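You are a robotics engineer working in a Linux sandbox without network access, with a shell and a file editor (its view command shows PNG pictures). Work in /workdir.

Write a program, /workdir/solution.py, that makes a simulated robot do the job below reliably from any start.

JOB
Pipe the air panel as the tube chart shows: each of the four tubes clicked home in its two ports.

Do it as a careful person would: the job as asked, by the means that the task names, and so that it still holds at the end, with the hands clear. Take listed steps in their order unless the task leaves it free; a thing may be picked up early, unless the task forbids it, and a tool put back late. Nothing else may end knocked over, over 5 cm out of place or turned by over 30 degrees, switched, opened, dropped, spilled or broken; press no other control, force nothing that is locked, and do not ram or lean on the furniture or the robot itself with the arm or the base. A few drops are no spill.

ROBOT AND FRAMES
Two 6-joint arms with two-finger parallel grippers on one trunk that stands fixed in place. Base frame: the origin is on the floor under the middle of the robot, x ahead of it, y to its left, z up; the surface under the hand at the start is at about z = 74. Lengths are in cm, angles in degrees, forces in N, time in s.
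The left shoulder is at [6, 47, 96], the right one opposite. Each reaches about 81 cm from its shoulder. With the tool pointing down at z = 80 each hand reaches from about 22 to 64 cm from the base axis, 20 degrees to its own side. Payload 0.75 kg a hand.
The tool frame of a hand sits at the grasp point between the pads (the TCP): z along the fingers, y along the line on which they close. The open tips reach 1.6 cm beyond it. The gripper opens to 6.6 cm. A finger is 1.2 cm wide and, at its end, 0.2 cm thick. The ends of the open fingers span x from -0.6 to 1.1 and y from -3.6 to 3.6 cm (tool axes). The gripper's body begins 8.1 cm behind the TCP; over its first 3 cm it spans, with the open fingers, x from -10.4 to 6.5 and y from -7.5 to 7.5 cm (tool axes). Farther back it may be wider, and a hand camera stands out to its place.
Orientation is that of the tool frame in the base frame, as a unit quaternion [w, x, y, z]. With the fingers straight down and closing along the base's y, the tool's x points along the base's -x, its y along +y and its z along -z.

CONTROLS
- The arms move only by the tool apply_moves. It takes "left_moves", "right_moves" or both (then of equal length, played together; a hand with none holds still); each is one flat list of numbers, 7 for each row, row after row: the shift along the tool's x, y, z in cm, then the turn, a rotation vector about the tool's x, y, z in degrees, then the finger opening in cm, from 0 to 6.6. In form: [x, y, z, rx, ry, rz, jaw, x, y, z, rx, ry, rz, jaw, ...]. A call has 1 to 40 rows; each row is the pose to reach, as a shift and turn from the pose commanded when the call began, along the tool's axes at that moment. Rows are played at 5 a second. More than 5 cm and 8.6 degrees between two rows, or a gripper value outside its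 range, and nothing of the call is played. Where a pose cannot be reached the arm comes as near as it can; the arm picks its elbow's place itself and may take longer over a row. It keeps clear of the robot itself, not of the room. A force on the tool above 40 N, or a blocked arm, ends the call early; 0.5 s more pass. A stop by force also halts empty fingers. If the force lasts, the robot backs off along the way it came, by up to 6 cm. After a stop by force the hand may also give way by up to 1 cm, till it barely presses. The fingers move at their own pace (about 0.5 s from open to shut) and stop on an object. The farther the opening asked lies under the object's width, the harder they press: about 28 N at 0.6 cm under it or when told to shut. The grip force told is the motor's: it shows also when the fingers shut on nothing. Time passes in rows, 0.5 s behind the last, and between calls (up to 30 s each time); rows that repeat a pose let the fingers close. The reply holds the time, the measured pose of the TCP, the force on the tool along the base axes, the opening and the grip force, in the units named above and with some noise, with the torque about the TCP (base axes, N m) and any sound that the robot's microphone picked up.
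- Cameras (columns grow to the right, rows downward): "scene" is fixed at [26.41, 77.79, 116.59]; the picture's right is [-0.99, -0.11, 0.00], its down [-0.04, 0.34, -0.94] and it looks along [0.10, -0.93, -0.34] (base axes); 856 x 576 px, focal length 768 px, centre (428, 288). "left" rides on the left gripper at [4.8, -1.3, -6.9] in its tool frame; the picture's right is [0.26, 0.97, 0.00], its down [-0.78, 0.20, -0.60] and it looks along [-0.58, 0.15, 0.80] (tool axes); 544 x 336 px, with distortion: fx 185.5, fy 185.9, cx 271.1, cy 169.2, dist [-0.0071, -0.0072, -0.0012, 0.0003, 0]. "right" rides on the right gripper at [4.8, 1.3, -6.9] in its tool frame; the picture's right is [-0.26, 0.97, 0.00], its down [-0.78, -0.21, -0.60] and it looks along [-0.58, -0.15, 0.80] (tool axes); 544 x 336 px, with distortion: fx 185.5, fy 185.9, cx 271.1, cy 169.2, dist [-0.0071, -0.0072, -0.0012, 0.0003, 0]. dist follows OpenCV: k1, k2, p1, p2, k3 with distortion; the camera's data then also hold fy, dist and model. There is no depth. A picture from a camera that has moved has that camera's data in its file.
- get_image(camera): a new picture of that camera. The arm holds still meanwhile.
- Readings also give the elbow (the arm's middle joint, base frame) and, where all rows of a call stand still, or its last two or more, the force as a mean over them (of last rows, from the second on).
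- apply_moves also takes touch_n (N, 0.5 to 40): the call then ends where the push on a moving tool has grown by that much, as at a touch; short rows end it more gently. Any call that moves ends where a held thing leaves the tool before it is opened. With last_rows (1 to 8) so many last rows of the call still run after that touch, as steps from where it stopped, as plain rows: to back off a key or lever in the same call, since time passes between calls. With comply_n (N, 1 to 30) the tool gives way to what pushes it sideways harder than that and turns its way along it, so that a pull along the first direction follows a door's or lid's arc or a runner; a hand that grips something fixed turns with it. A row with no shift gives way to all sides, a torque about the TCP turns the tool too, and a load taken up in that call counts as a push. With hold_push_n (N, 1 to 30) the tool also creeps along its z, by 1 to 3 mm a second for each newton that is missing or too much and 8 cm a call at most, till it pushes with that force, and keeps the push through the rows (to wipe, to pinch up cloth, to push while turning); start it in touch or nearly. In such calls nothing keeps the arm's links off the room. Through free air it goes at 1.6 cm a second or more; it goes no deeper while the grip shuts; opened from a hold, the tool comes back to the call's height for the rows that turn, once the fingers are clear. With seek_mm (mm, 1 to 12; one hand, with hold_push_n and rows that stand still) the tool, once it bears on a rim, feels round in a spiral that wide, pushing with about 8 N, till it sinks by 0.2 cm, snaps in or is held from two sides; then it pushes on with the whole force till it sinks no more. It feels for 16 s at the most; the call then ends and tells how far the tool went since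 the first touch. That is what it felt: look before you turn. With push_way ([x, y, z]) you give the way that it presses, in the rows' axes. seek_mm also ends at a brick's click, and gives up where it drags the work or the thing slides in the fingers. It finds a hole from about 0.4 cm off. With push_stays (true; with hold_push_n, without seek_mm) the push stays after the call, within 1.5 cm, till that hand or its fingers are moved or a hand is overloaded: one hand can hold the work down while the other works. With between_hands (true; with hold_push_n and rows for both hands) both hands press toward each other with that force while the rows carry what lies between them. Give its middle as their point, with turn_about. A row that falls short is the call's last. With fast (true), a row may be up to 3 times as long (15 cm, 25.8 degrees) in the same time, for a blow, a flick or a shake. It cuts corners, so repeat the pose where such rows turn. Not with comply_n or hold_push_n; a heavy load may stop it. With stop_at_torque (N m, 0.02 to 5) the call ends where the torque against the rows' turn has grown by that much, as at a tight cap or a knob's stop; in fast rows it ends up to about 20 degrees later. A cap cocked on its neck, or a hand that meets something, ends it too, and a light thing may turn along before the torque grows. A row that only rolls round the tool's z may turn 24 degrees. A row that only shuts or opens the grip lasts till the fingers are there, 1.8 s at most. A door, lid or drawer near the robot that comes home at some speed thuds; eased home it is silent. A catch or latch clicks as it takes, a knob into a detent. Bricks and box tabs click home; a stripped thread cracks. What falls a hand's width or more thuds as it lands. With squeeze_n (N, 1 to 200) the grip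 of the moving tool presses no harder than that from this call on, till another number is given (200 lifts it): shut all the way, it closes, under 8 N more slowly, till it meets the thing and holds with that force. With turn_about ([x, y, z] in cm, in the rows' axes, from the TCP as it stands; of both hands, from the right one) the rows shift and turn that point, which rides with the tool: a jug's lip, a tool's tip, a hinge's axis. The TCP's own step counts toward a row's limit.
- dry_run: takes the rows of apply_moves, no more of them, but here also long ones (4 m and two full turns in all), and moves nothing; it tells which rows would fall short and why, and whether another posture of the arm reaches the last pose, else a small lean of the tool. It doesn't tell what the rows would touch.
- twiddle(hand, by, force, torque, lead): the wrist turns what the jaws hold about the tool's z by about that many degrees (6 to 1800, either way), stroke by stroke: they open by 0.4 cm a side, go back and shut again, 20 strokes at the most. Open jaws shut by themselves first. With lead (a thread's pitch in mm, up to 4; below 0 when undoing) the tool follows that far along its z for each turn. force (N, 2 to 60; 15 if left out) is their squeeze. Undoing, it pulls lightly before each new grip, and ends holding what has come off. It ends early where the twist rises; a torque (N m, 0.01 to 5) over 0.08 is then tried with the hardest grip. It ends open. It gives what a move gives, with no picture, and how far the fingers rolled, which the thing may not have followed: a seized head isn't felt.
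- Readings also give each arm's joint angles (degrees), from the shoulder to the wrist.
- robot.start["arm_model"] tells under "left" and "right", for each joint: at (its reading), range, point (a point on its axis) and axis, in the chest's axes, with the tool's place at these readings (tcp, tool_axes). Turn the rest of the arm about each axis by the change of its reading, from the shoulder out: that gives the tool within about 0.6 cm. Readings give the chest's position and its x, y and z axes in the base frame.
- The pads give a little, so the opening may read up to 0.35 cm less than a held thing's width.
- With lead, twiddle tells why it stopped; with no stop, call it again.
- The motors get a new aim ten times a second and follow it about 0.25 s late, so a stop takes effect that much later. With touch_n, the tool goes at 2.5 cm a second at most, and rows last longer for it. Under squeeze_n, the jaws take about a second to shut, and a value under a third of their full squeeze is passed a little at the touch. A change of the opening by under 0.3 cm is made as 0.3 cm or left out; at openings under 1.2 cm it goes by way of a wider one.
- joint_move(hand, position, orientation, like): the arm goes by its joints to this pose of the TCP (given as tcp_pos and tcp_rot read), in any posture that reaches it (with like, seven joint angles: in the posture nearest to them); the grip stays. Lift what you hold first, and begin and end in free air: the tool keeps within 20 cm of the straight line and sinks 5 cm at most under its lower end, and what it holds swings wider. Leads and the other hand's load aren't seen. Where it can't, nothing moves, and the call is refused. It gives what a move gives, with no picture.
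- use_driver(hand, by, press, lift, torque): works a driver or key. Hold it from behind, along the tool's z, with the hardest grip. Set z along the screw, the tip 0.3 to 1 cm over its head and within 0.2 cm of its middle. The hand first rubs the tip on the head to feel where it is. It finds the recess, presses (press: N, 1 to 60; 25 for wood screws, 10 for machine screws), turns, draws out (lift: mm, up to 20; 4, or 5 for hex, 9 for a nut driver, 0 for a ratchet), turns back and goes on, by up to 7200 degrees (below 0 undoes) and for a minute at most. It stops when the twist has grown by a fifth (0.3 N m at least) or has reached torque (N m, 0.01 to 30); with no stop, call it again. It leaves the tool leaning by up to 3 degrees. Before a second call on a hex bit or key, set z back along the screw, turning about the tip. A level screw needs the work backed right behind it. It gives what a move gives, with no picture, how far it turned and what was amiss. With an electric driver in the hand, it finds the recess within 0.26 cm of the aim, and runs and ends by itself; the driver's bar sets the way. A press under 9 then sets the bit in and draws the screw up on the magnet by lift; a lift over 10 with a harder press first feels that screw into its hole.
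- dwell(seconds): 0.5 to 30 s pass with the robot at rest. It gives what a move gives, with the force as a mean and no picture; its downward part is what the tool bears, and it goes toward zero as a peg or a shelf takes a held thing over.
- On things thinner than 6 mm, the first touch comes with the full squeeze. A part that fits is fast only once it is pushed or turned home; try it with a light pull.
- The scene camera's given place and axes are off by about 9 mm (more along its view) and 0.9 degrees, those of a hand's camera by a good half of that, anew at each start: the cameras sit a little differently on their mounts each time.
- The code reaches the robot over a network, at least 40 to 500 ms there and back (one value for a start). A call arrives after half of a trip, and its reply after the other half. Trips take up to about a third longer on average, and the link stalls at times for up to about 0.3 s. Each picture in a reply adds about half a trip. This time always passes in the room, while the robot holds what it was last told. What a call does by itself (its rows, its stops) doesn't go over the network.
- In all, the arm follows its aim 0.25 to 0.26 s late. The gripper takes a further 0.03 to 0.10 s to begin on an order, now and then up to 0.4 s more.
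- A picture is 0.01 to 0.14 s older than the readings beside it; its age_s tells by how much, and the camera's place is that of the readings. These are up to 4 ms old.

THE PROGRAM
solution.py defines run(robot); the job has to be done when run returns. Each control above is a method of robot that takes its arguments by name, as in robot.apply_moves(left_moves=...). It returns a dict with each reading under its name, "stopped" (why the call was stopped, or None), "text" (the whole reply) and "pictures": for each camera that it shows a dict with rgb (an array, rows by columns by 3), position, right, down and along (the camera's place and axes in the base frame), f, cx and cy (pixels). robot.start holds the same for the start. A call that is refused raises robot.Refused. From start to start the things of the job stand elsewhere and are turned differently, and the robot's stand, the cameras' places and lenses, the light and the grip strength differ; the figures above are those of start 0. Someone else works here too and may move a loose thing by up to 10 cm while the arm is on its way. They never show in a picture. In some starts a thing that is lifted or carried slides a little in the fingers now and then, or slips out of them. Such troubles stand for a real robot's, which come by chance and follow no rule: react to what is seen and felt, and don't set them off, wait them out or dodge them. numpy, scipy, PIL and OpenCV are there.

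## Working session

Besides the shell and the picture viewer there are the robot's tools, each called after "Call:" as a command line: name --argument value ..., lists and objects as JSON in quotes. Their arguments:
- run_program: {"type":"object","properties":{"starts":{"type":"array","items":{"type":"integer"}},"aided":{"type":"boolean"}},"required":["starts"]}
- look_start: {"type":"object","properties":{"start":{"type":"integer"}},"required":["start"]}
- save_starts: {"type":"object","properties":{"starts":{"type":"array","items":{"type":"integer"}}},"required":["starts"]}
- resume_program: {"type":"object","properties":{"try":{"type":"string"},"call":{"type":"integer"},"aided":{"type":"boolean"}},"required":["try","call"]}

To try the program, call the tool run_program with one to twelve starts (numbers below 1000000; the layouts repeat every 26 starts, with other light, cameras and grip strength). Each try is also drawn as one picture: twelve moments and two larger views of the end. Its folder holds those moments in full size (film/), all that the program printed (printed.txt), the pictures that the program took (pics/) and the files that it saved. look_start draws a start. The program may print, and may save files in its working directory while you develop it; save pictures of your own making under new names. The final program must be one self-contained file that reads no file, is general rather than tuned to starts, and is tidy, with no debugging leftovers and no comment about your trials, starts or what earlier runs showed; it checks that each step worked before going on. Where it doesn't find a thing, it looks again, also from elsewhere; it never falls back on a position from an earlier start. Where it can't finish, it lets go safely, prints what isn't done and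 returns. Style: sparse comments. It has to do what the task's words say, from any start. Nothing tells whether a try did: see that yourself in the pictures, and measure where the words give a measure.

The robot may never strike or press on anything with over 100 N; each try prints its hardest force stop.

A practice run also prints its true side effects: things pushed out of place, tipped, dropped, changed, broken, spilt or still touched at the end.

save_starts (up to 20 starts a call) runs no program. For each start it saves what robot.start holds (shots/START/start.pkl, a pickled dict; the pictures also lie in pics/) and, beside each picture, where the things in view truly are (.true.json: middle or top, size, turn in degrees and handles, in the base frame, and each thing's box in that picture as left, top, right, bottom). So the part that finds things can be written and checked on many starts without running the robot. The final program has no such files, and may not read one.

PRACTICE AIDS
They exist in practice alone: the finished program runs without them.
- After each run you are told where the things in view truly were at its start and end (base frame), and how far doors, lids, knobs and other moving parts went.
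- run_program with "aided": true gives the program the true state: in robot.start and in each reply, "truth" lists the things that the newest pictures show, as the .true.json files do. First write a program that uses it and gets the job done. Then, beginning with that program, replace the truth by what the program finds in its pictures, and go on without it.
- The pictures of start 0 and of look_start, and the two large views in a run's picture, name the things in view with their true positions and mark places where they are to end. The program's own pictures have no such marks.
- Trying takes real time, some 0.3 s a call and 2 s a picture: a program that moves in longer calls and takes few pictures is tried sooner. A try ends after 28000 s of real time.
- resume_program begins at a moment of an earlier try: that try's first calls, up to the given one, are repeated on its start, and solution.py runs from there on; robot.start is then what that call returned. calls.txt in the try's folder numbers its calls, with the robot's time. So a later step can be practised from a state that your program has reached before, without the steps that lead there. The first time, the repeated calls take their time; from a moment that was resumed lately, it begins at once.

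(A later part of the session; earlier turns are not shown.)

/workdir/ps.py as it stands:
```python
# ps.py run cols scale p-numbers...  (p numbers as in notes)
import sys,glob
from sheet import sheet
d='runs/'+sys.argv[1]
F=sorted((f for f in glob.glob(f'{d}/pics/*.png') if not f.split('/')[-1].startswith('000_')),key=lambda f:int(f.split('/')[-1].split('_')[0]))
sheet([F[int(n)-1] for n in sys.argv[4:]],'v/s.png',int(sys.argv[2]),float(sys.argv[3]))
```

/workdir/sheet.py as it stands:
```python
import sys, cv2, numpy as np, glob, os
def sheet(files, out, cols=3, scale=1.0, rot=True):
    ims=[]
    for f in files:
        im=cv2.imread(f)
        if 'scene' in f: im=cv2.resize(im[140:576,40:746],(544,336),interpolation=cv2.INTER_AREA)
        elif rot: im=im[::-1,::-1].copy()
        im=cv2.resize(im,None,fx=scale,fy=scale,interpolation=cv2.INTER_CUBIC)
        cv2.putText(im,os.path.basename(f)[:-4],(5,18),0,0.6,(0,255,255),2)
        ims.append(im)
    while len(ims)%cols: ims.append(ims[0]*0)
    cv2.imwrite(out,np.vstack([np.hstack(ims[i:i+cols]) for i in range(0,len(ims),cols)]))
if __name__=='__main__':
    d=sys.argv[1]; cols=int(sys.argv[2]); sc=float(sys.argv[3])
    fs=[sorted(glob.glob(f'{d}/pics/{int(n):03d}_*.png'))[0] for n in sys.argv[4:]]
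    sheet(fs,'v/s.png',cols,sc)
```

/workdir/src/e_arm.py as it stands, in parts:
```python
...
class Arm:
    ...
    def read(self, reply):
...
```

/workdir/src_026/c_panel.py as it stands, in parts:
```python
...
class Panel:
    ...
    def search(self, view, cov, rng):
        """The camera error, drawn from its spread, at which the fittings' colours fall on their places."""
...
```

```bash
cd /workdir && grep -nE '====|!!!!|seat|heights|pop' runs/026_start107/notes.txt | cut -c1-220 | tail -70
```

```text
628:573 p157 998s   seat B [1.00 0.00 1.00 1.00 1.00] [1.00 0.32 1.00 1.00 1.00]
629:573 p157 998s   seat PULL [0.23 0.55 1.00 1.00 1.00 1.00] [0.69 0.55 1.00 1.00 1.00 1.00]
630:573 p157 998s   seat PEDAL [1.00 0.52 0.92 1.00 1.00 1.00] [1.00 0.52 0.92 1.00 1.00 1.00]
631:573 p157 998s   seat X [1.00 0.00 0.00 1.00 1.00 1.00] [1.00 0.58 0.39 1.00 1.00 1.00]
638:580 p160 1010s   seat A [0.99 1.00 0.00 0.44 1.00] [0.99 1.00 0.29 0.44 1.00]
639:580 p160 1010s   seat P [1.00 1.00 0.00 0.00 1.00] [1.00 1.00 0.34 0.00 1.00]
640:580 p160 1010s   seat AIR [1.00 0.00 1.00 0.82] [1.00 0.00 1.00 0.82]
641:580 p160 1010s   seat B [1.00 1.00 0.00 1.00 1.00] [1.00 1.00 0.32 1.00 1.00]
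642:580 p160 1010s   seat PULL [0.23 0.55 1.00 1.00 1.00] [0.69 0.55 1.00 1.00 1.00]
643:580 p160 1010s   seat PEDAL [1.00 0.52 0.92 1.00 1.00] [1.00 0.52 0.92 1.00 1.00]
644:580 p160 1010s   seat X [1.00 0.00 0.00 1.00 1.00] [1.00 0.58 0.39 1.00 1.00]
651:587 p163 1019s   seat A [0.99 1.00 0.00 0.44] [0.99 1.00 0.29 0.44]
652:587 p163 1019s   seat P [1.00 1.00 0.00 0.00] [1.00 1.00 0.34 0.00]
653:587 p163 1019s   seat AIR [1.00 1.00 0.00 1.00] [1.00 1.00 0.00 1.00]
654:587 p163 1019s   seat B [1.00 1.00 1.00 0.00 1.00] [1.00 1.00 1.00 0.32 1.00]
655:587 p163 1019s   seat PULL [0.24 1.00 0.55 1.00] [0.70 1.00 0.55 1.00]
656:587 p163 1019s   seat PEDAL [1.00 1.00 0.52 0.92] [1.00 1.00 0.52 0.92]
657:587 p163 1019s   seat X [1.00 1.00 0.00 0.00] [1.00 1.00 0.58 0.39]
664:594 p166 1028s   seat A [0.99 1.00] [0.99 1.00]
665:594 p166 1028s   seat P [1.00 1.00] [1.00 1.00]
666:594 p166 1028s   seat AIR [1.00 1.00 1.00] [1.00 1.00 1.00]
667:594 p166 1028s   seat B [1.00 1.00 1.00 1.00] [1.00 1.00 1.00 1.00]
668:594 p166 1028s   seat PULL [0.25 1.00 1.00] [0.71 1.00 1.00]
669:594 p166 1028s   seat PEDAL [1.00 1.00 1.00] [1.00 1.00 1.00]
670:594 p166 1028s   seat X [1.00 1.00] [1.00 1.00]
677:601 p169 1035s   seat A [0.99 1.00] [0.99 1.00]
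678:601 p169 1035s   seat P [1.00 1.00] [1.00 1.00]
679:601 p169 1035s   seat AIR [1.00 1.00 1.00 1.00] [1.00 1.00 1.00 1.00]
680:601 p169 1035s   seat B [1.00 1.00 1.00 1.00] [1.00 1.00 1.00 1.00]
681:601 p169 1035s   seat PULL [0.23 1.00 1.00 1.00] [0.69 1.00 1.00 1.00]
682:601 p169 1035s   seat PEDAL [1.00 1.00 1.00 1.00] [1.00 1.00 1.00 1.00]
683:601 p169 1035s   seat X [1.00 1.00 1.00] [1.00 1.00 1.00]
690:608 p172 1043s   seat A [0.99 1.00 1.00] [0.99 1.00 1.00]
691:608 p172 1043s   seat P [1.00 1.00 1.00] [1.00 1.00 1.00]
692:608 p172 1043s   seat AIR [1.00 0.80 1.00 1.00] [1.00 0.80 1.00 1.00]
693:608 p172 1043s   seat B [1.00 1.00 1.00 1.00] [1.00 1.00 1.00 1.00]
694:608 p172 1043s   seat PULL [0.23 1.00 1.00 1.00 1.00] [0.69 1.00 1.00 1.00 1.00]
695:608 p172 1043s   seat PEDAL [1.00 1.00 1.00 1.00 1.00] [1.00 1.00 1.00 1.00 1.00]
696:608 p172 1043s   seat X [1.00 1.00 1.00 1.00] [1.00 1.00 1.00 1.00]
703:615 p175 1055s   seat A [0.99 0.00 0.25 1.00 1.00] [0.99 0.33 0.31 1.00 1.00]
704:615 p175 1055s   seat P [1.00 0.00 0.00 1.00 1.00] [1.00 0.43 0.00 1.00 1.00]
705:615 p175 1055s   seat AIR [1.00 0.00 1.00 0.80 1.00] [1.00 0.00 1.00 0.80 1.00]
706:615 p175 1055s   seat B [1.00 0.00 1.00 1.00 1.00] [1.00 0.07 1.00 1.00 1.00]
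707:615 p175 1055s   seat PULL [0.23 0.52 1.00 1.00 1.00 1.00] [0.69 0.52 1.00 1.00 1.00 1.00]
708:615 p175 1055s   seat PEDAL [1.00 0.35 0.88 1.00 1.00 1.00] [1.00 0.35 0.88 1.00 1.00 1.00]
709:615 p175 1055s   seat X [1.00 0.00 0.00 1.00 1.00 1.00] [1.00 0.73 0.37 1.00 1.00 1.00]
716:622 p178 1068s   seat A [0.99 1.00 0.00 0.25 1.00] [0.99 1.00 0.33 0.31 1.00]
717:622 p178 1068s   seat P [1.00 1.00 0.00 0.00 1.00] [1.00 1.00 0.43 0.00 1.00]
718:622 p178 1068s   seat AIR [1.00 0.00 1.00 0.80] [1.00 0.00 1.00 0.80]
719:622 p178 1068s   seat B [1.00 1.00 0.00 1.00 1.00] [1.00 1.00 0.07 1.00 1.00]
720:622 p178 1068s   seat PULL [0.23 0.52 1.00 1.00 1.00] [0.69 0.52 1.00 1.00 1.00]
721:622 p178 1068s   seat PEDAL [1.00 0.35 0.88 1.00 1.00] [1.00 0.35 0.88 1.00 1.00]
722:622 p178 1068s   seat X [1.00 0.00 0.00 1.00 1.00] [1.00 0.73 0.37 1.00 1.00]
726:624 p178 1073s !!!! trouble overlook out of reach
727:625 p178 1075s !!!! trouble overlook out of reach
728:626 p178 1076s !!!! trouble overlook out of reach
731:630 p181 1078s   seat A [0.99 1.00 1.00 0.00 0.25] [0.99 1.00 1.00 0.33 0.31]
732:630 p181 1078s   seat P [1.00 1.00 0.00 0.00] [1.00 1.00 0.43 0.00]
733:630 p181 1078s   seat AIR [1.00 0.00 0.00 1.00] [1.00 0.00 0.00 1.00]
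734:630 p181 1078s   seat B [1.00 1.00 1.00 1.00 0.00 1.00] [1.00 1.00 1.00 1.00 0.07 1.00]
735:630 p181 1078s   seat PULL [0.25 1.00 1.00 0.52 1.00] [0.71 1.00 1.00 0.52 1.00]
736:630 p181 1078s   seat PEDAL [1.00 0.93 0.35 0.88] [1.00 0.93 0.35 0.88]
737:630 p181 1078s   seat X [1.00 0.00 0.00] [1.00 0.73 0.37]
744:637 p184 1086s   seat A [0.99 1.00 1.00] [0.99 1.00 1.00]
745:637 p184 1086s   seat P [1.00 1.00] [1.00 1.00]
746:637 p184 1086s   seat AIR [1.00 1.00 0.00] [1.00 1.00 0.00]
747:637 p184 1086s   seat B [1.00 1.00 1.00 1.00 1.00] [1.00 1.00 1.00 1.00 1.00]
748:637 p184 1086s   seat PULL [0.24 1.00 1.00 1.00] [0.70 1.00 1.00 1.00]
749:637 p184 1086s   seat PEDAL [1.00 1.00 0.93] [1.00 1.00 0.93]
750:637 p184 1086s   seat X [1.00] [1.00]
```

```bash
cd /workdir && sed -n 590,626p runs/026_start107/notes.txt | cut -c1-200; python3 ps.py 026_start107 3 0.75 142 143 144 145 146 147 148 149 150; grep -n "def shows" -A12 src/b_view.py; grep -n "def in_sight" -A22 src/c_panel.py
```

```text
552 p148 968s   seat X [1.00 1.00 1.00 1.00] [1.00 1.00 1.00 1.00]
552 p148 968s !!!! trouble gone PUSH
552 p148 968s   heights {'A': np.float64(81.07691011736772), 'P': np.float64(80.71058712934831), 'AIR': np.float64(80.83957418567867), 'B': np.float64(81.15629983652248), 'PULL': np.float64(81.1111734
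552 p148 968s found red
552 p148 968s prio {'red': 0} {'red': 0} {}
552 p148 968s   path [0.39 0.39] 13
554 p148 973s   path [0.39 0.39] 13
558 p150 977s   look left 78 [0.14 -0.06 -0.01]
559 p151 977s   look right 70 [0.03 0.04 0.01]
559 p151 977s   seat A [0.99 1.00 1.00 0.99 1.00] [0.99 1.00 1.00 0.99 1.00]
559 p151 977s   seat P [1.00 1.00 1.00 1.00] [1.00 1.00 1.00 1.00]
559 p151 977s   seat AIR [1.00 1.00 1.00 0.90] [1.00 1.00 1.00 0.90]
559 p151 977s   seat B [1.00 1.00 1.00 1.00 1.00] [1.00 1.00 1.00 1.00 1.00]
559 p151 977s   seat PULL [0.24 1.00 1.00 0.23 1.00 1.00] [0.70 1.00 1.00 0.69 1.00 1.00]
559 p151 977s   seat PEDAL [1.00 1.00 1.00 1.00 1.00] [1.00 1.00 1.00 1.00 1.00]
559 p151 977s   seat X [1.00 1.00 1.00 1.00 1.00] [1.00 1.00 1.00 1.00 1.00]
559 p151 977s found red
559 p151 977s prio {'red': 0} {'red': 0} {}
559 p151 977s   path [0.39 0.39] 13
561 p151 982s   path [0.39 0.39] 13
565 p153 985s   look left 156 [-0.06 0.15 -0.01]
566 p154 985s   look right 117 [0.04 0.02 0.02]
566 p154 985s   seat A [0.99 1.00 1.00 1.00 0.99] [0.99 1.00 1.00 1.00 0.99]
566 p154 985s   seat P [1.00 1.00 1.00 1.00] [1.00 1.00 1.00 1.00]
566 p154 985s   seat AIR [1.00 0.82 1.00 1.00] [1.00 0.82 1.00 1.00]
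566 p154 985s   seat B [1.00 1.00 1.00 1.00 1.00] [1.00 1.00 1.00 1.00 1.00]
566 p154 985s   seat PULL [0.24 1.00 1.00 1.00 1.00 0.23] [0.70 1.00 1.00 1.00 1.00 0.69]
566 p154 985s   seat PEDAL [1.00 1.00 1.00 1.00 1.00] [1.00 1.00 1.00 1.00 1.00]
566 p154 985s   seat X [1.00 1.00 1.00 1.00 1.00] [1.00 1.00 1.00 1.00 1.00]
566 p154 985s found red
566 p154 985s prio {'red': 0} {'red': 0} {}
566 p154 985s   path [0.66 0.66] 22
568 p154 992s   path [0.69 0.69] 23
572 p156 998s   look left 53 [0.13 0.98 -0.51]
573 p157 998s   look right 127 [-0.11 0.12 0.24]
573 p157 998s   seat A [0.99 0.00 0.44 1.00 1.00] [0.99 0.29 0.44 1.00 1.00]
573 p157 998s   seat P [1.00 0.00 0.00 1.00 1.00] [1.00 0.34 0.00 1.00 1.00]
77:    def shows(self, X, margin=3):
78-        px = self.project(X)
79-        return self.inside(px, margin) & (self.depth(X) > 1.5) & (sample(self.hidden, px) < 0.5)
80-
81-    def paint(self, image, corners, value=1):
82-        """Fills the outline of a convex body."""
83-        px = np.round(np.clip(self.project(corners), -4000, 4000) * 4).astype(np.int32)
84-        cv2.fillConvexPoly(image, cv2.convexHull(px), value, shift=2)
85-
86-    def outline(self, corners, spacing=2.0):
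87-        """Points along the outline of a convex body, and the outline's outward normals in the picture."""
88-        px = self.project(corners)
89-        a = cv2.convexHull(px.astype(np.float32), returnPoints=False)[:, 0]
32:    def in_sight(self, view, X):
33-        """Whether neither a block nor another port's fitting stands between the camera and these points."""
34-        eye, P = self.local(view.p), self.local(X)
35-        d = eye - P
36-        free = view.shows(X)
37-        with np.errstate(divide='ignore', invalid='ignore'):
38-            for x0, x1, y0, y1 in BLOCKS:
39-                a, b = ([x0, y0, TABLE] - P) / d, ([x1, y1, BLOCK_TOP - 0.03] - P) / d
40-                enter, leave = np.minimum(a, b).max(1), np.maximum(a, b).min(1)
41-                free &= ~((enter < leave) & (leave > 0.01) & (enter < 1))
42-        for name, xy in PORTS.items():
43-            off = xy - P[:, :2]
44-            t = np.sum(off * d[:, :2], 1) / np.sum(d[:, :2] ** 2, 1)
45-            near = np.linalg.norm(off - t[:, None] * d[:, :2], axis=1) < 0.85
46-            z = P[:, 2] + t * d[:, 2]
47-            top = MOUTH + (3.0 if name in self.filled else 0.3)
48-            free &= ~(near & (t > 0) & (t < 1) & (z < top) & (z > BLOCK_TOP - 0.2) & (np.linalg.norm(off, axis=1) > 0.9))
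49-        return free
50-
51-    def marks(self, view):
52-        """Outlines that the picture should show: (points, normals, kind)."""
53-        out = []
54-        for name in PORTS:
```

View /workdir/v/s.png

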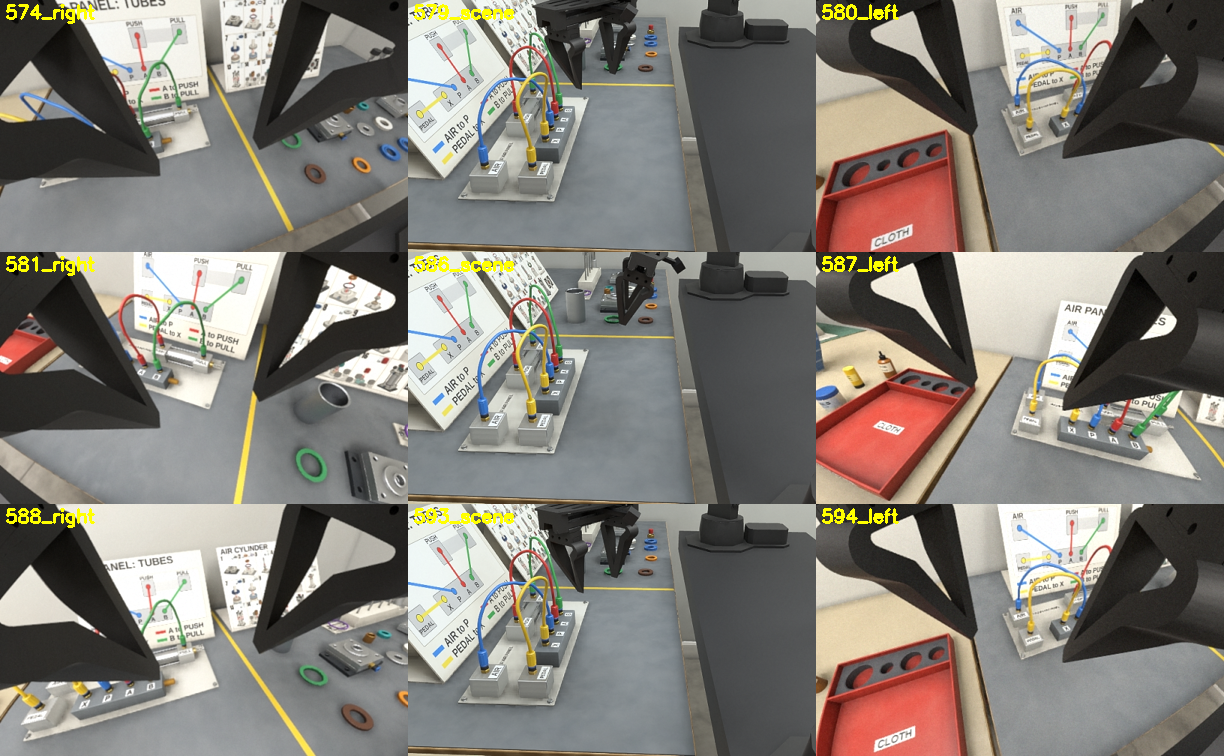

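```bash
cd /workdir && sed -n 560,592p runs/026_start107/notes.txt | cut -c1-200; grep -h "seat PUSH" runs/026_start107/notes.txt | cut -c1-160; ls runs/026_start107/pics | tr '\n' ' ' | tail -c 1500
```

```text
520 p138 923s   heel [0.07 0.05 0.04]
523 p138 930s     ['stopped in row 11 (left hand): the held thing left the tool; the commanded pose is now the measured one']
523 p138 930s   press 10 [-0.06 0.04 0.46] [-1.90 2.20 2.20] 0.56
524 p138 932s   press 17 [-0.11 -0.17 0.10] [-0.20 0.30 14.80] 0.56
525 p138 936s   press 22 [-0.21 0.03 0.07] [2.40 -4.70 14.80] 0.56
526 p138 939s     ['heard: snap']
526 p138 939s   press 26 [-0.17 0.06 -0.37] [-0.90 0.00 22.00] 0.56
529 p139 943s   look left 180 [-0.00 0.01 0.00]
529 p139 943s   stands [-0.06 0.02 0.07] [0.06 0.01 -1.00] 0.77
530 p139 945s   path [0.48 0.51 0.57 0.63 0.69 0.75] 16
533 p139 950s   path [0.27 0.27] 9
537 p141 953s   look left 104 [0.08 0.11 0.02]
538 p142 953s   look right 53 [0.01 0.01 -0.02]
538 p142 953s   seat A [0.99] [0.99]
538 p142 953s   seat PUSH [0.07] [0.18]
538 p142 953s   path [0.30 0.30] 10
540 p142 957s   path [0.30 0.30] 10
544 p144 960s   look left 78 [0.02 -0.08 -0.04]
545 p145 960s   look right 75 [-0.05 0.02 0.03]
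545 p145 960s   path [0.39 0.39] 13
547 p145 965s   path [0.39 0.39] 13
551 p147 968s   look left 154 [-0.05 0.07 -0.01]
552 p148 968s   look right 124 [0.05 -0.06 -0.00]
552 p148 968s   seat A [1.00 0.99 1.00] [1.00 0.99 1.00]
552 p148 968s   seat PUSH [0.01 1.00 0.08] [0.05 1.00 0.18]
552 p148 968s   seat P [1.00 1.00 1.00] [1.00 1.00 1.00]
552 p148 968s   seat AIR [1.00 1.00 0.90 1.00] [1.00 1.00 0.90 1.00]
552 p148 968s   seat B [1.00 1.00 1.00 1.00] [1.00 1.00 1.00 1.00]
552 p148 968s   seat PULL [1.00 0.23 1.00 1.00 1.00] [1.00 0.69 1.00 1.00 1.00]
552 p148 968s   seat PEDAL [1.00 1.00 1.00 1.00 1.00] [1.00 1.00 1.00 1.00 1.00]
552 p148 968s   seat X [1.00 1.00 1.00 1.00] [1.00 1.00 1.00 1.00]
552 p148 968s !!!! trouble gone PUSH
552 p148 968s   heights {'A': np.float64(81.07691011736772), 'P': np.float64(80.71058712934831), 'AIR': np.float64(80.83957418567867), 'B': np.float64(81.15629983652248), 'PULL': np.float64(81.1111734
144 p38 252s   seat PUSH [0.98 1.00] [0.98 1.00]
199 p52 357s   seat PUSH [0.08] [0.63]
227 p59 395s   seat PUSH [0.98] [0.98]
279 p73 489s   seat PUSH [0.97] [0.97]
324 p86 566s   seat PUSH [0.98 1.00 0.99 1.00] [0.98 1.00 0.99 1.00]
375 p100 662s   seat PUSH [0.98 0.99] [0.98 0.99]
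429 p114 759s   seat PUSH [0.97] [0.97]
482 p128 856s   seat PUSH [0.98] [0.98]
538 p142 953s   seat PUSH [0.07] [0.18]
552 p148 968s   seat PUSH [0.01 1.00 0.08] [0.05 1.00 0.18]
ng 534_left.json 534_left.png 535_scene.json 535_scene.png 537_left.json 537_left.png 538_scene.json 538_scene.png 550_left.json 550_left.png 551_scene.json 551_scene.png 555_left.json 555_left.png 565_left.json 565_left.png 572_scene.json 572_scene.png 573_left.json 573_left.png 574_right.json 574_right.png 579_scene.json 579_scene.png 580_left.json 580_left.png 581_right.json 581_right.png 586_scene.json 586_scene.png 587_left.json 587_left.png 588_right.json 588_right.png 593_scene.json 593_scene.png 594_left.json 594_left.png 595_right.json 595_right.png 600_scene.json 600_scene.png 601_left.json 601_left.png 602_right.json 602_right.png 607_scene.json 607_scene.png 608_left.json 608_left.png 609_right.json 609_right.png 614_scene.json 614_scene.png 615_left.json 615_left.png 616_right.json 616_right.png 621_scene.json 621_scene.png 622_left.json 622_left.png 623_right.json 623_right.png 628_scene.json 628_scene.png 629_left.json 629_left.png 630_right.json 630_right.png 635_scene.json 635_scene.png 636_left.json 636_left.png 637_right.json 637_right.png 642_scene.json 642_scene.png 643_left.json 643_left.png 644_right.json 644_right.png 649_scene.json 649_scene.png 650_left.json 650_left.png 651_right.json 651_right.png 656_scene.json 656_scene.png 657_left.json 657_left.png 658_right.json 658_right.png 664_scene.json 664_scene.png 665_left.json 665_left.png 666_right.json 666_right.png 671_scene.json 671_scene.png 672_left.json 672_left.png 673_right.json 673_right.png 
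```

```bash
cd /workdir && cat src/b_view.py src/c_panel.py
```

```text
class View:
    """A picture with its camera's pose (p, R) and its colour maps."""

    def __init__(self, picture):
        self.p = np.array(picture['position'], float)
        u, _, vt = np.linalg.svd(np.column_stack([picture['right'], picture['down'], picture['along']]))
        self.R = u @ vt
        self.f = np.array([picture['f'], picture.get('fy', picture['f'])], float)
        self.c = np.array([picture['cx'], picture['cy']], float)
        self.k = np.array(picture.get('dist', np.zeros(5)), float)
        rgb = cv2.GaussianBlur(picture['rgb'].astype(np.float32), (0, 0), 0.6)
        self.size = np.array(rgb.shape[1::-1])
        top, low = rgb.max(2), rgb.min(2)
        grey = (top - low < 0.25 * top) & (top > 70) & (top < 245)
        if grey.sum() > 500:
            cast = rgb[grey].mean(0) / np.array([0.97, 1.0, 1.05], np.float32)
            rgb = rgb * (cast.mean() / cast)
        self.rgb = rgb
        self.light = rgb.mean(2)
        self.power = (self.light / 255) ** 2.5
        self.hidden = np.zeros(rgb.shape[:2], np.float32)
        self.cache = {}

    def colour_maps(self, colour):
        if colour not in self.cache:
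            weights, low, high = HUES[colour]
            tint, top = np.maximum((self.rgb @ np.array(weights, np.float32).T).min(2), 0), self.rgb.max(2) + 15
            around = cv2.morphologyEx(tint, cv2.MORPH_CLOSE, cv2.getStructuringElement(cv2.MORPH_ELLIPSE, (9, 9)))
            highlight = (around > low * top) & (tint > 0.35 * around) & (self.light > 120)
            tint = np.where(highlight, around, tint)
            self.cache[colour] = tint, np.clip((tint / top - low) / (high - low), 0, 1)
        return self.cache[colour]

    def tint(self, colour):
        return self.colour_maps(colour)[0]

    def share(self, colour):
        """0 to 1: how surely each pixel has this colour."""
        return self.colour_maps(colour)[1]

    def moved(self, e):
        """The same picture from a camera shifted by e[:3] and turned by e[3:] (radians)."""
        other = copy.copy(self)
        other.p, other.R = self.p + e[:3], rot(e[3:]) @ self.R
        return other

    def warp(self, n):
        k1, k2, p1, p2, k3 = self.k
        x, y = n[..., 0], n[..., 1]
        r2 = np.minimum(x * x + y * y, 4.0)
        g = r2 * (k1 + r2 * (k2 + r2 * k3))
        return np.stack([x * g + 2 * p1 * x * y + p2 * (r2 + 2 * x * x), y * g + p1 * (r2 + 2 * y * y) + 2 * p2 * x * y], -1)

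    def pixel(self, local):
        n = np.clip(local[..., :2] / np.maximum(local[..., 2:], 0.05), -9, 9)
        return (n + self.warp(n)) * self.f + self.c

    def project(self, X):
        return self.pixel((X - self.p) @ self.R)

    def depth(self, X):
        return (X - self.p) @ self.R[:, 2]

    def ray(self, px):
        n = d = (np.asarray(px, float) - self.c) / self.f
        for _ in range(8):
            n = d - self.warp(n)
        return unit(np.concatenate([n, np.ones_like(n[..., :1])], -1) @ self.R.T)

    def on_level(self, px, z):
        v = self.ray(px)
        return self.p + v * (z - self.p[2]) / np.minimum(v[..., 2:], -1e-3)

    def inside(self, px, margin=0):
        return np.all((px >= margin) & (px <= self.size - 1 - margin), -1)

    def shows(self, X, margin=3):
        px = self.project(X)
        return self.inside(px, margin) & (self.depth(X) > 1.5) & (sample(self.hidden, px) < 0.5)

    def paint(self, image, corners, value=1):
        """Fills the outline of a convex body."""
        px = np.round(np.clip(self.project(corners), -4000, 4000) * 4).astype(np.int32)
        cv2.fillConvexPoly(image, cv2.convexHull(px), value, shift=2)

    def outline(self, corners, spacing=2.0):
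        """Points along the outline of a convex body, and the outline's outward normals in the picture."""
        px = self.project(corners)
        a = cv2.convexHull(px.astype(np.float32), returnPoints=False)[:, 0]
        b = np.roll(a, -1)
        side = px[b] - px[a]
        length = np.linalg.norm(side, axis=1)
        run = np.r_[0, np.cumsum(length)]
        at = np.linspace(0, run[-1], int(np.clip(run[-1] / spacing, 8, 120)) + 2)[1:-1]
        k = np.clip(np.searchsorted(run, at) - 1, 0, len(a) - 1)
        part = ((at - run[k]) / np.maximum(length[k], 1e-9))[:, None]
        X = corners[a[k]] * (1 - part) + corners[b[k]] * part
        normal = unit(side[k][:, ::-1] * [1, -1])
        normal *= np.sign(np.sum(normal * (self.project(X) - px.mean(0)), 1))[:, None]
        return X, normal

    def slopes(self, X, normal):
        """How far each point's image moves along its normal for each cm that the point moves."""
        px = self.project(X)
        return np.column_stack([np.sum((self.project(X + 0.01 * d) - px) * normal, 1) / 0.01 for d in np.eye(3)])


def sample(image, px):
    px = np.asarray(px)
    at = px.reshape(-1, 2)[:, ::-1].T
    return ndimage.map_coordinates(image, at, order=1, mode='constant').reshape(px.shape[:-1])


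def find_edges(image, px, normal, reach):
    """The clearest fall of the image along each normal: its offset, and the values before and behind it."""
    t = np.arange(-reach - 2.5, reach + 2.51, 0.5)
    profile = sample(image, px[:, None] + t[:, None] * normal[:, None])
    fall = profile[:, 3:-5] + profile[:, 2:-6] - profile[:, 5:-3] - profile[:, 6:-2]
    t = t[4:-4]
    k = np.argmax((fall * np.exp(-0.5 * (t / reach) ** 2))[:, 1:-1], 1) + 1
    rows = np.arange(len(px))
    for _ in range(2):
        k = np.clip(k + (fall[rows, k + 1] > fall[rows, k]) - 1 * (fall[rows, k - 1] > fall[rows, k]), 1, len(t) - 2)
    a, b, c = fall[rows, k - 1], fall[rows, k], fall[rows, k + 1]
    peak = (b >= a) & (b >= c)
    offset = t[k] + 0.25 * (a - c) / np.minimum(a - 2 * b + c, -1e-9) * peak
    before, behind = profile[rows, k], profile[rows, k + 8]
    return offset, before, np.where(peak, behind, before)


def rectangle(x0, x1, y0, y1, z):
    return np.array([[x0, y0, z], [x1, y0, z], [x1, y1, z], [x0, y1, z]], float)


class Panel:
    """The panel's place, and the fit of pictures to it."""

    def __init__(self, origin, yaw):
        self.origin, self.R = np.r_[origin[:2], 0.0], rot(UP * np.radians(yaw))
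        self.filled = {}

    def world(self, local):
        return np.asarray(local, float) @ self.R.T + self.origin

    def local(self, X):
        return (X - self.origin) @ self.R

    def port(self, name, z=MOUTH):
        return self.world([*PORTS[name], z])

    def seated(self, name, colour):
        return Plug(colour, self.port(name, HOME), -UP)

    def ports(self, colour, filled):
        return [name for name in CHART[colour] if (name in self.filled) == filled]

    def label(self, name):
        x, y = PORTS[name]
        half = LABEL_HALF[len(name) > 1]
        return self.world(rectangle(x + LABEL_X[0], x + LABEL_X[1], y - half, y + half, BLOCK_TOP))

    def in_sight(self, view, X):
        """Whether neither a block nor another port's fitting stands between the camera and these points."""
        eye, P = self.local(view.p), self.local(X)
        d = eye - P
        free = view.shows(X)
        with np.errstate(divide='ignore', invalid='ignore'):
            for x0, x1, y0, y1 in BLOCKS:
                a, b = ([x0, y0, TABLE] - P) / d, ([x1, y1, BLOCK_TOP - 0.03] - P) / d
                enter, leave = np.minimum(a, b).max(1), np.maximum(a, b).min(1)
                free &= ~((enter < leave) & (leave > 0.01) & (enter < 1))
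        for name, xy in PORTS.items():
            off = xy - P[:, :2]
            t = np.sum(off * d[:, :2], 1) / np.sum(d[:, :2] ** 2, 1)
            near = np.linalg.norm(off - t[:, None] * d[:, :2], axis=1) < 0.85
            z = P[:, 2] + t * d[:, 2]
            top = MOUTH + (3.0 if name in self.filled else 0.3)
            free &= ~(near & (t > 0) & (t < 1) & (z < top) & (z > BLOCK_TOP - 0.2) & (np.linalg.norm(off, axis=1) > 0.9))
        return free

    def marks(self, view):
        """Outlines that the picture should show: (points, normals, kind)."""
        out = []
        for name in PORTS:
            if view.depth(self.port(name)) < 3:
                continue
            X, n = view.outline(cylinder(self.port(name, COLLAR_FOOT), self.port(name), COLLAR_R))
            keep = X[:, 2] < (COLLAR_FOOT + 0.01 if name in self.filled else np.inf)
            out.append((X[keep], n[keep], 'blue'))
            if view.depth(self.label(name)).min() > 2 and view.p[2] > BLOCK_TOP + 1:
                out.append((*view.outline(self.label(name), 3.0), 'bright'))
        corners = self.world(rectangle(*PLATE, PLATE_TOP))
        for a, b in zip(corners, np.roll(corners, -1, 0)):
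            X = np.linspace(a, b, int(np.linalg.norm(b - a)) + 2)[1:-1]
            n = unit(view.project(X + 0.05 * unit(b - a)) - view.project(X))[:, ::-1] * [1, -1]
            n *= np.sign(np.sum(n * (view.project(X + 0.01 * (X - corners.mean(0))) - view.project(X)), 1))[:, None]
            out.append((X, n, 'plate'))
        seen = [(X, n, kind, self.in_sight(view, X)) for X, n, kind in out if len(X)]
        return [(X[s], n[s], kind) for X, n, kind, s in seen if s.any()]

    def search(self, view, cov, rng):
        """The camera error, drawn from its spread, at which the fittings' colours fall on their places."""
        points, kinds = [], []
        for name in PORTS:
            towards = unit((view.p - self.port(name)) * [1, 1, 0])
            side = np.cross(UP, towards)
            for d in (towards, unit(towards + 1.2 * side), unit(towards - 1.2 * side)):
                points += [self.port(name, MOUTH - 0.1) + 0.95 * COLLAR_R * d, self.port(name, NUT_TOP - 0.2) + 0.9 * NUT_R * d,
                           self.port(name, (NUT_TOP + COLLAR_FOOT) / 2) + BARREL_R * d]
                kinds += [0, 1, 2]
        points, kinds = np.array(points), np.array(kinds)
        usable = view.depth(points) > 3
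        points, kinds = points[usable], kinds[usable]
        if not len(points):
            return np.zeros(6)
        free = 1 - view.hidden
        blue = view.share('blue')
        brass = np.clip((view.rgb[..., 0] - view.rgb[..., 2]) / (view.rgb[..., 0] + 15) * 5 - 1.2, 0, 1) * (1 - view.share('red'))
        dark = np.clip((95 - view.light) / 35, 0, 1) * free * (1 - blue)
        best, spread, prior = np.zeros(6), cov, np.linalg.inv(cov)
        for blur, count in ((2.0, 5000), (1.5, 1500), (1.0, 800), (0.7, 500)):
            e = np.vstack([best, rng.multivariate_normal(best, spread, count)])
            px = view.pixel(np.einsum('nki,nij->nkj', points - view.p - e[:, None, :3], rot(e[:, 3:]) @ view.R))
            b, y, d = (sample(cv2.GaussianBlur(m, (0, 0), blur), px[:, kinds == k]) for k, m in enumerate((blue, brass, dark)))
            n = min(b.shape[1], y.shape[1], d.shape[1])
            b, y, d = b[:, :n], y[:, :n], d[:, :n]
            score = (np.sqrt(b * y) + 0.5 * np.sqrt(b * d) + 0.15 * (b + y)).sum(1) - 0.08 * np.sum(e @ prior * e, 1)
            order = np.argsort(-score)
            best = e[order[0]]
            off = e[order[:25]] - best
            spread = off.T @ off / 25 + 0.002 * cov
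        return best

    def register(self, view, cov, rng):
        """The camera's error, its information matrix and the number of edge points that bear it out."""
        prior = np.linalg.inv(cov)
        e = self.search(view, cov, rng)
        info, good = np.zeros((6, 6)), 0
        for reach in (5, 4, 3, 2, 2, 2):
            now = view.moved(e)
            rows, offsets, weights = [], [], []
            for X, n, kind in self.marks(now):
                px = now.project(X)
                image = view.tint('blue') if kind == 'blue' else view.light
                offset, before, behind = find_edges(image, px, n, reach)
                at = px + offset[:, None] * n
                if kind == 'blue':
                    ok = (sample(view.share('blue'), at - n) > 0.4) & (behind < 0.6 * before)
                else:
                    ok = (before > 110) & (behind < 0.85 * before) & (behind > 55)
                    ok &= np.max([sample(view.share(c), at + 2 * n) for c in CHART], 0) < 0.3
                g = now.slopes(X, n)
                rows.append(np.hstack([-g, np.cross(g, X - now.p)])[ok])
                offsets.append(offset[ok])
                weights.append(np.full(ok.sum(), {'blue': 1.0, 'bright': 0.5, 'plate': 0.3}[kind]))
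            if sum(map(len, offsets)) < 12:
                return np.zeros(6), np.zeros((6, 6)), 0
            A, d, w0 = np.vstack(rows), np.concatenate(offsets), np.concatenate(weights)
            step = np.zeros(6)
            for _ in range(5):
                w = w0 / (1 + ((d - A @ step) / (0.3 * reach)) ** 2) ** 2
                info = A.T @ (A * w[:, None])
                step = np.linalg.solve(info + prior, A.T @ (w * d) - prior @ e)
            e, good = e + step, int(np.sum(np.abs(d - A @ step) < 0.7))
        return e, info, good


def collar_pattern(view):
    """Roughly where the blue collars in a picture put the panel: its origin and yaw, or None."""
    _, _, stats, centres = cv2.connectedComponentsWithStats((view.share('blue') > 0.4).astype(np.uint8))
    best = (3.5, None)
    for pitch in np.arange(-4, 4.1, 0.5):
        spots = view.moved(np.r_[0, 0, 0, np.radians(pitch) * view.R[:, 0]]).on_level(centres[1:], MOUTH - 0.1)
        size = stats[1:, 2:4].max(1) * view.depth(spots) / view.f[0]
        spots = spots[(size > 0.6) & (size < 2.6), :2]
        for yaw in range(-30, 31, 2) if len(spots) >= 4 else ():
            ports = np.array(list(PORTS.values())) @ rot(UP * np.radians(yaw))[:2, :2].T
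            origins = (spots[:, None] - ports).reshape(-1, 2)
            miss = np.linalg.norm((origins[:, None] + ports)[:, :, None] - spots, axis=-1).min(2)
            score = np.exp(-miss ** 2).sum(1) - 0.03 * pitch ** 2
            if score.max() > best[0]:
                best = (score.max(), (np.r_[origins[score.argmax()], 0], yaw))
    return best[1]


def find_panel(scene, guides, rng):
    """The panel as the scene camera shows it, and that camera's error; each of the guide pictures may tell where to begin."""
    for origin, yaw in filter(None, map(collar_pattern, guides)):
        for shift, turn in ((1.5, 1.5), (1.0, 1.2), (1.0, 1.2)):
            e = Panel(origin, yaw).register(scene, np.linalg.inv(firmness(shift, turn)), rng)[0]
            origin, yaw = scene.p + rot(-e[5] * UP) @ (origin - scene.p - e[:3]), yaw - np.degrees(e[5])
        panel = Panel(origin, yaw)
        e, _, good = panel.register(scene, np.linalg.inv(firmness([0.2, 0.2, 1.2], [1.2, 1.2, 0.2])), rng)
        panel.good = good  # DEV
        if good >= 130:
            return panel, e
    return None, None
```

```bash
cd /workdir && ls runs/026_start107/pics/*.png | wc -l; ls runs/026_start107/pics/*.png | xargs -n1 basename | tr '\n' ' '; ls runs/026_start107; tail -3 runs/026_start107/calls.txt; sed -n 530,560p runs/026_start107/calls.txt | cut -c1-100; df -h /workdir | tail -1
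```

```text
187
000_left.png 000_right.png 000_scene.png 008_right.png 010_right.png 017_right.png 022_right.png 023_scene.png 025_right.png 026_scene.png 038_right.png 039_scene.png 044_right.png 056_right.png 064_scene.png 065_left.png 066_right.png 073_right.png 075_right.png 081_right.png 085_right.png 097_scene.png 098_left.png 099_right.png 104_scene.png 105_left.png 106_right.png 113_right.png 115_right.png 122_right.png 126_right.png 127_scene.png 129_right.png 130_scene.png 144_right.png 145_scene.png 149_right.png 158_right.png 166_scene.png 167_left.png 168_right.png 175_left.png 177_left.png 182_left.png 186_left.png 187_scene.png 189_left.png 190_scene.png 204_left.png 205_scene.png 209_left.png 218_left.png 225_scene.png 226_left.png 227_right.png 233_left.png 235_left.png 242_left.png 245_left.png 254_scene.png 255_left.png 256_right.png 262_left.png 264_left.png 269_left.png 273_left.png 274_scene.png 276_left.png 277_scene.png 286_left.png 287_scene.png 291_left.png 301_left.png 308_scene.png 309_left.png 310_right.png 316_right.png 318_right.png 325_right.png 328_right.png 329_scene.png 332_right.png 336_right.png 348_scene.png 349_left.png 350_right.png 355_scene.png 356_left.png 357_right.png 363_right.png 365_right.png 370_right.png 374_right.png 375_scene.png 377_right.png 378_scene.png 387_right.png 388_scene.png 392_right.png 400_right.png 408_scene.png 409_left.png 410_right.png 416_right.png 418_right.png 423_right.png 426_right.png 427_scene.png 429_right.png 430_scene.png 439_right.png 440_scene.png 444_right.png 455_right.png 463_scene.png 464_left.png 465_right.png 471_left.png 473_left.png 478_left.png 481_left.png 482_scene.png 484_left.png 485_scene.png 496_left.png 497_scene.png 501_left.png 509_left.png 516_scene.png 517_left.png 518_right.png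 524_left.png 526_left.png 531_left.png 534_left.png 535_scene.png 537_left.png 538_scene.png 550_left.png 551_scene.png 555_left.png 565_left.png 572_scene.png 573_left.png 574_right.png 579_scene.png 580_left.png 581_right.png 586_scene.png 587_left.png 588_right.png 593_scene.png 594_left.png 595_right.png 600_scene.png 601_left.png 602_right.png 607_scene.png 608_left.png 609_right.png 614_scene.png 615_left.png 616_right.png 621_scene.png 622_left.png 623_right.png 628_scene.png 629_left.png 630_right.png 635_scene.png 636_left.png 637_right.png 642_scene.png 643_left.png 644_right.png 649_scene.png 650_left.png 651_right.png 656_scene.png 657_left.png 658_right.png 664_scene.png 665_left.png 666_right.png 671_scene.png 672_left.png 673_right.png calls.txt
film
film.png
log.pkl
notes.txt
pics
printed.txt
solution.py
635 1085.8 s get_image
636 1086.1 s get_image
637 1086.5 s get_image
530 945.1 s apply_moves
531 945.3 s dry_run
532 949.2 s apply_moves
533 950.3 s apply_moves
534 950.5 s dry_run
535 952.9 s apply_moves
536 953.1 s get_image
537 953.4 s get_image
538 953.8 s get_image
539 954.4 s dry_run
540 957.1 s apply_moves
541 957.3 s dry_run
542 960.0 s apply_moves
543 960.1 s get_image
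544 960.4 s get_image
545 960.9 s get_image
546 961.3 s dry_run
547 964.6 s apply_moves
548 964.8 s dry_run
549 968.1 s apply_moves
550 968.4 s get_image
551 968.7 s get_image
552 969.1 s get_image
553 970.1 s dry_run
554 973.4 s apply_moves
555 973.6 s dry_run
556 976.8 s apply_moves
557 977.0 s get_image
558 977.3 s get_image
559 977.7 s get_image
560 978.5 s dry_run
/dev/vda        252G  7.3G   74G   9% /
```

```bash
cd /workdir && cat > st2.py <<'E'
import glob,re,collections,sys
S=collections.defaultdict(list)
CH={'A':'PUSH','PUSH':'A','B':'PULL','PULL':'B','P':'AIR','AIR':'P','X':'PEDAL','PEDAL':'X'}
for f in sorted(glob.glob('runs/0[12]*/notes.txt')):
    run=f.split('/')[1]
    if int(run[:3])<int(sys.argv[1]): continue
    L=open(f).read().split('\n'); done=set(); cur=None
    ev=[]
    for l in L:
        m=re.search(r'==== pipe (\w+) (\w+) .*\] (\w+) ([-\d.]+) ([\d.]+)$',l)
        if m: cur=dict(arm=m[1],port=m[3],cost=float(m[4]),az=None,tr=[],run=run,second=CH.get(m[3]) in done); ev.append(cur)
        m=re.search(r'insert (\w+) (-?\d+)',l)
        if m and cur: cur['az']=int(m[2])
        if 'snap' in l and cur: done.add(cur['port']); cur['ok']=1
        if '!!!!' in l and cur and 'force on the tool' in l: cur['tr'].append('F')
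    for e in ev:
        if e['az'] is not None: S[e['port'],e['second'],e['arm']].append(e)
for k in sorted(S):
    print(k,len(S[k]),' '.join('%d%s'%(e['az'],'' if e.get('ok') else '?')+('!%d(%s)'%(len(e['tr']),e['run']) if e['tr'] else '') for e in sorted(S[k],key=lambda e:e['az'])))
E
python3 st2.py 14; grep -n "pop" runs/026_start145/notes.txt | cut -c1-200; ls runs | tail -60 | tr '\n' ' '
```

```text
('A', False, 'left') 12 -80 -30 -25 -20 5 5 5 5 25 25 25 30
('A', False, 'right') 12 -25 -25 15 20 25 25 25 30 30 35 35 70
('A', True, 'right') 1 25
('AIR', False, 'left') 2 50 55
('AIR', True, 'left') 23 -70 -70 -65 -65 -65 -60 -55 -55 -55 -55 -50 -50 -50 -10 -5 -5 -5 -5 -5 0 0 0 10?
('B', False, 'left') 10 -25 -20 -5 15 15 15 15 20 25 25
('B', False, 'right') 17 -30 -30 -30 -25 15 20 20 20 20? 20 20? 20 25 25 30 30 75
('P', False, 'left') 16 -30 -30 -20 -20 20 20 20? 20 25 25 25? 25 30 30 30 30
('P', False, 'right') 9 -25 -25 20 20 20 20 25 25 25
('P', True, 'left') 2 25 30
('PEDAL', False, 'left') 20 -75 -70 -55 -55 -25 -20 25 30 30 30 30 30 35 35 40 40 40 40 45 50
('PEDAL', True, 'left') 4 25 25 25 35
('PULL', True, 'left') 1 -25!9(026_start145)
('PULL', True, 'right') 23 50 55 55 60 60 60 60 60 60 60 65 65 65 65 65 65 65 65 70 70 70 70 75
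('PUSH', False, 'left') 1 -65
('PUSH', False, 'right') 1 70
('PUSH', True, 'left') 8 -70 -70? -70 -70 -70 -70 -65 -65
('PUSH', True, 'right') 17 60 65 65 70 70 70 70 70 70 70 70 70 70 70 75 75 75
('X', False, 'right') 4 20 25 25 30
('X', True, 'left') 21 -30 -30 -30 -25 -15 -15 -15 -10 0 20 20 25 25 25 25 25? 25 25 25 25 30
256:225 p56 389s     ['heard: pop', 'stops so far: 9, the hardest at 63 N']
013_start14 014_start0 014_start14 015_start0 015_start1 015_start14 015_start2 015_start6 015_start8 016_start0 016_start10 016_start11 016_start14 016_start17 016_start19 016_start2 016_start21 016_start3 016_start5 016_start7 016_start8 017_start3 018_start3 019_start11 019_start12 019_start13 019_start15 019_start16 019_start17 019_start18 019_start20 019_start22 019_start3 019_start4 019_start9 024_start260 024_start261 024_start262 024_start265 024_start266 024_start267 024_start268 024_start270 024_start274 024_start283 024_start284 024_start285 025_start267 026_start107 026_start110 026_start112 026_start115 026_start116 026_start120 026_start132 026_start143 026_start145 026_start160 026_start267 026_start268 
```

```bash
cd /workdir && python3 ps.py 026_start145 2 0.9 51 54 57 60
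```

```text
(no output)
```

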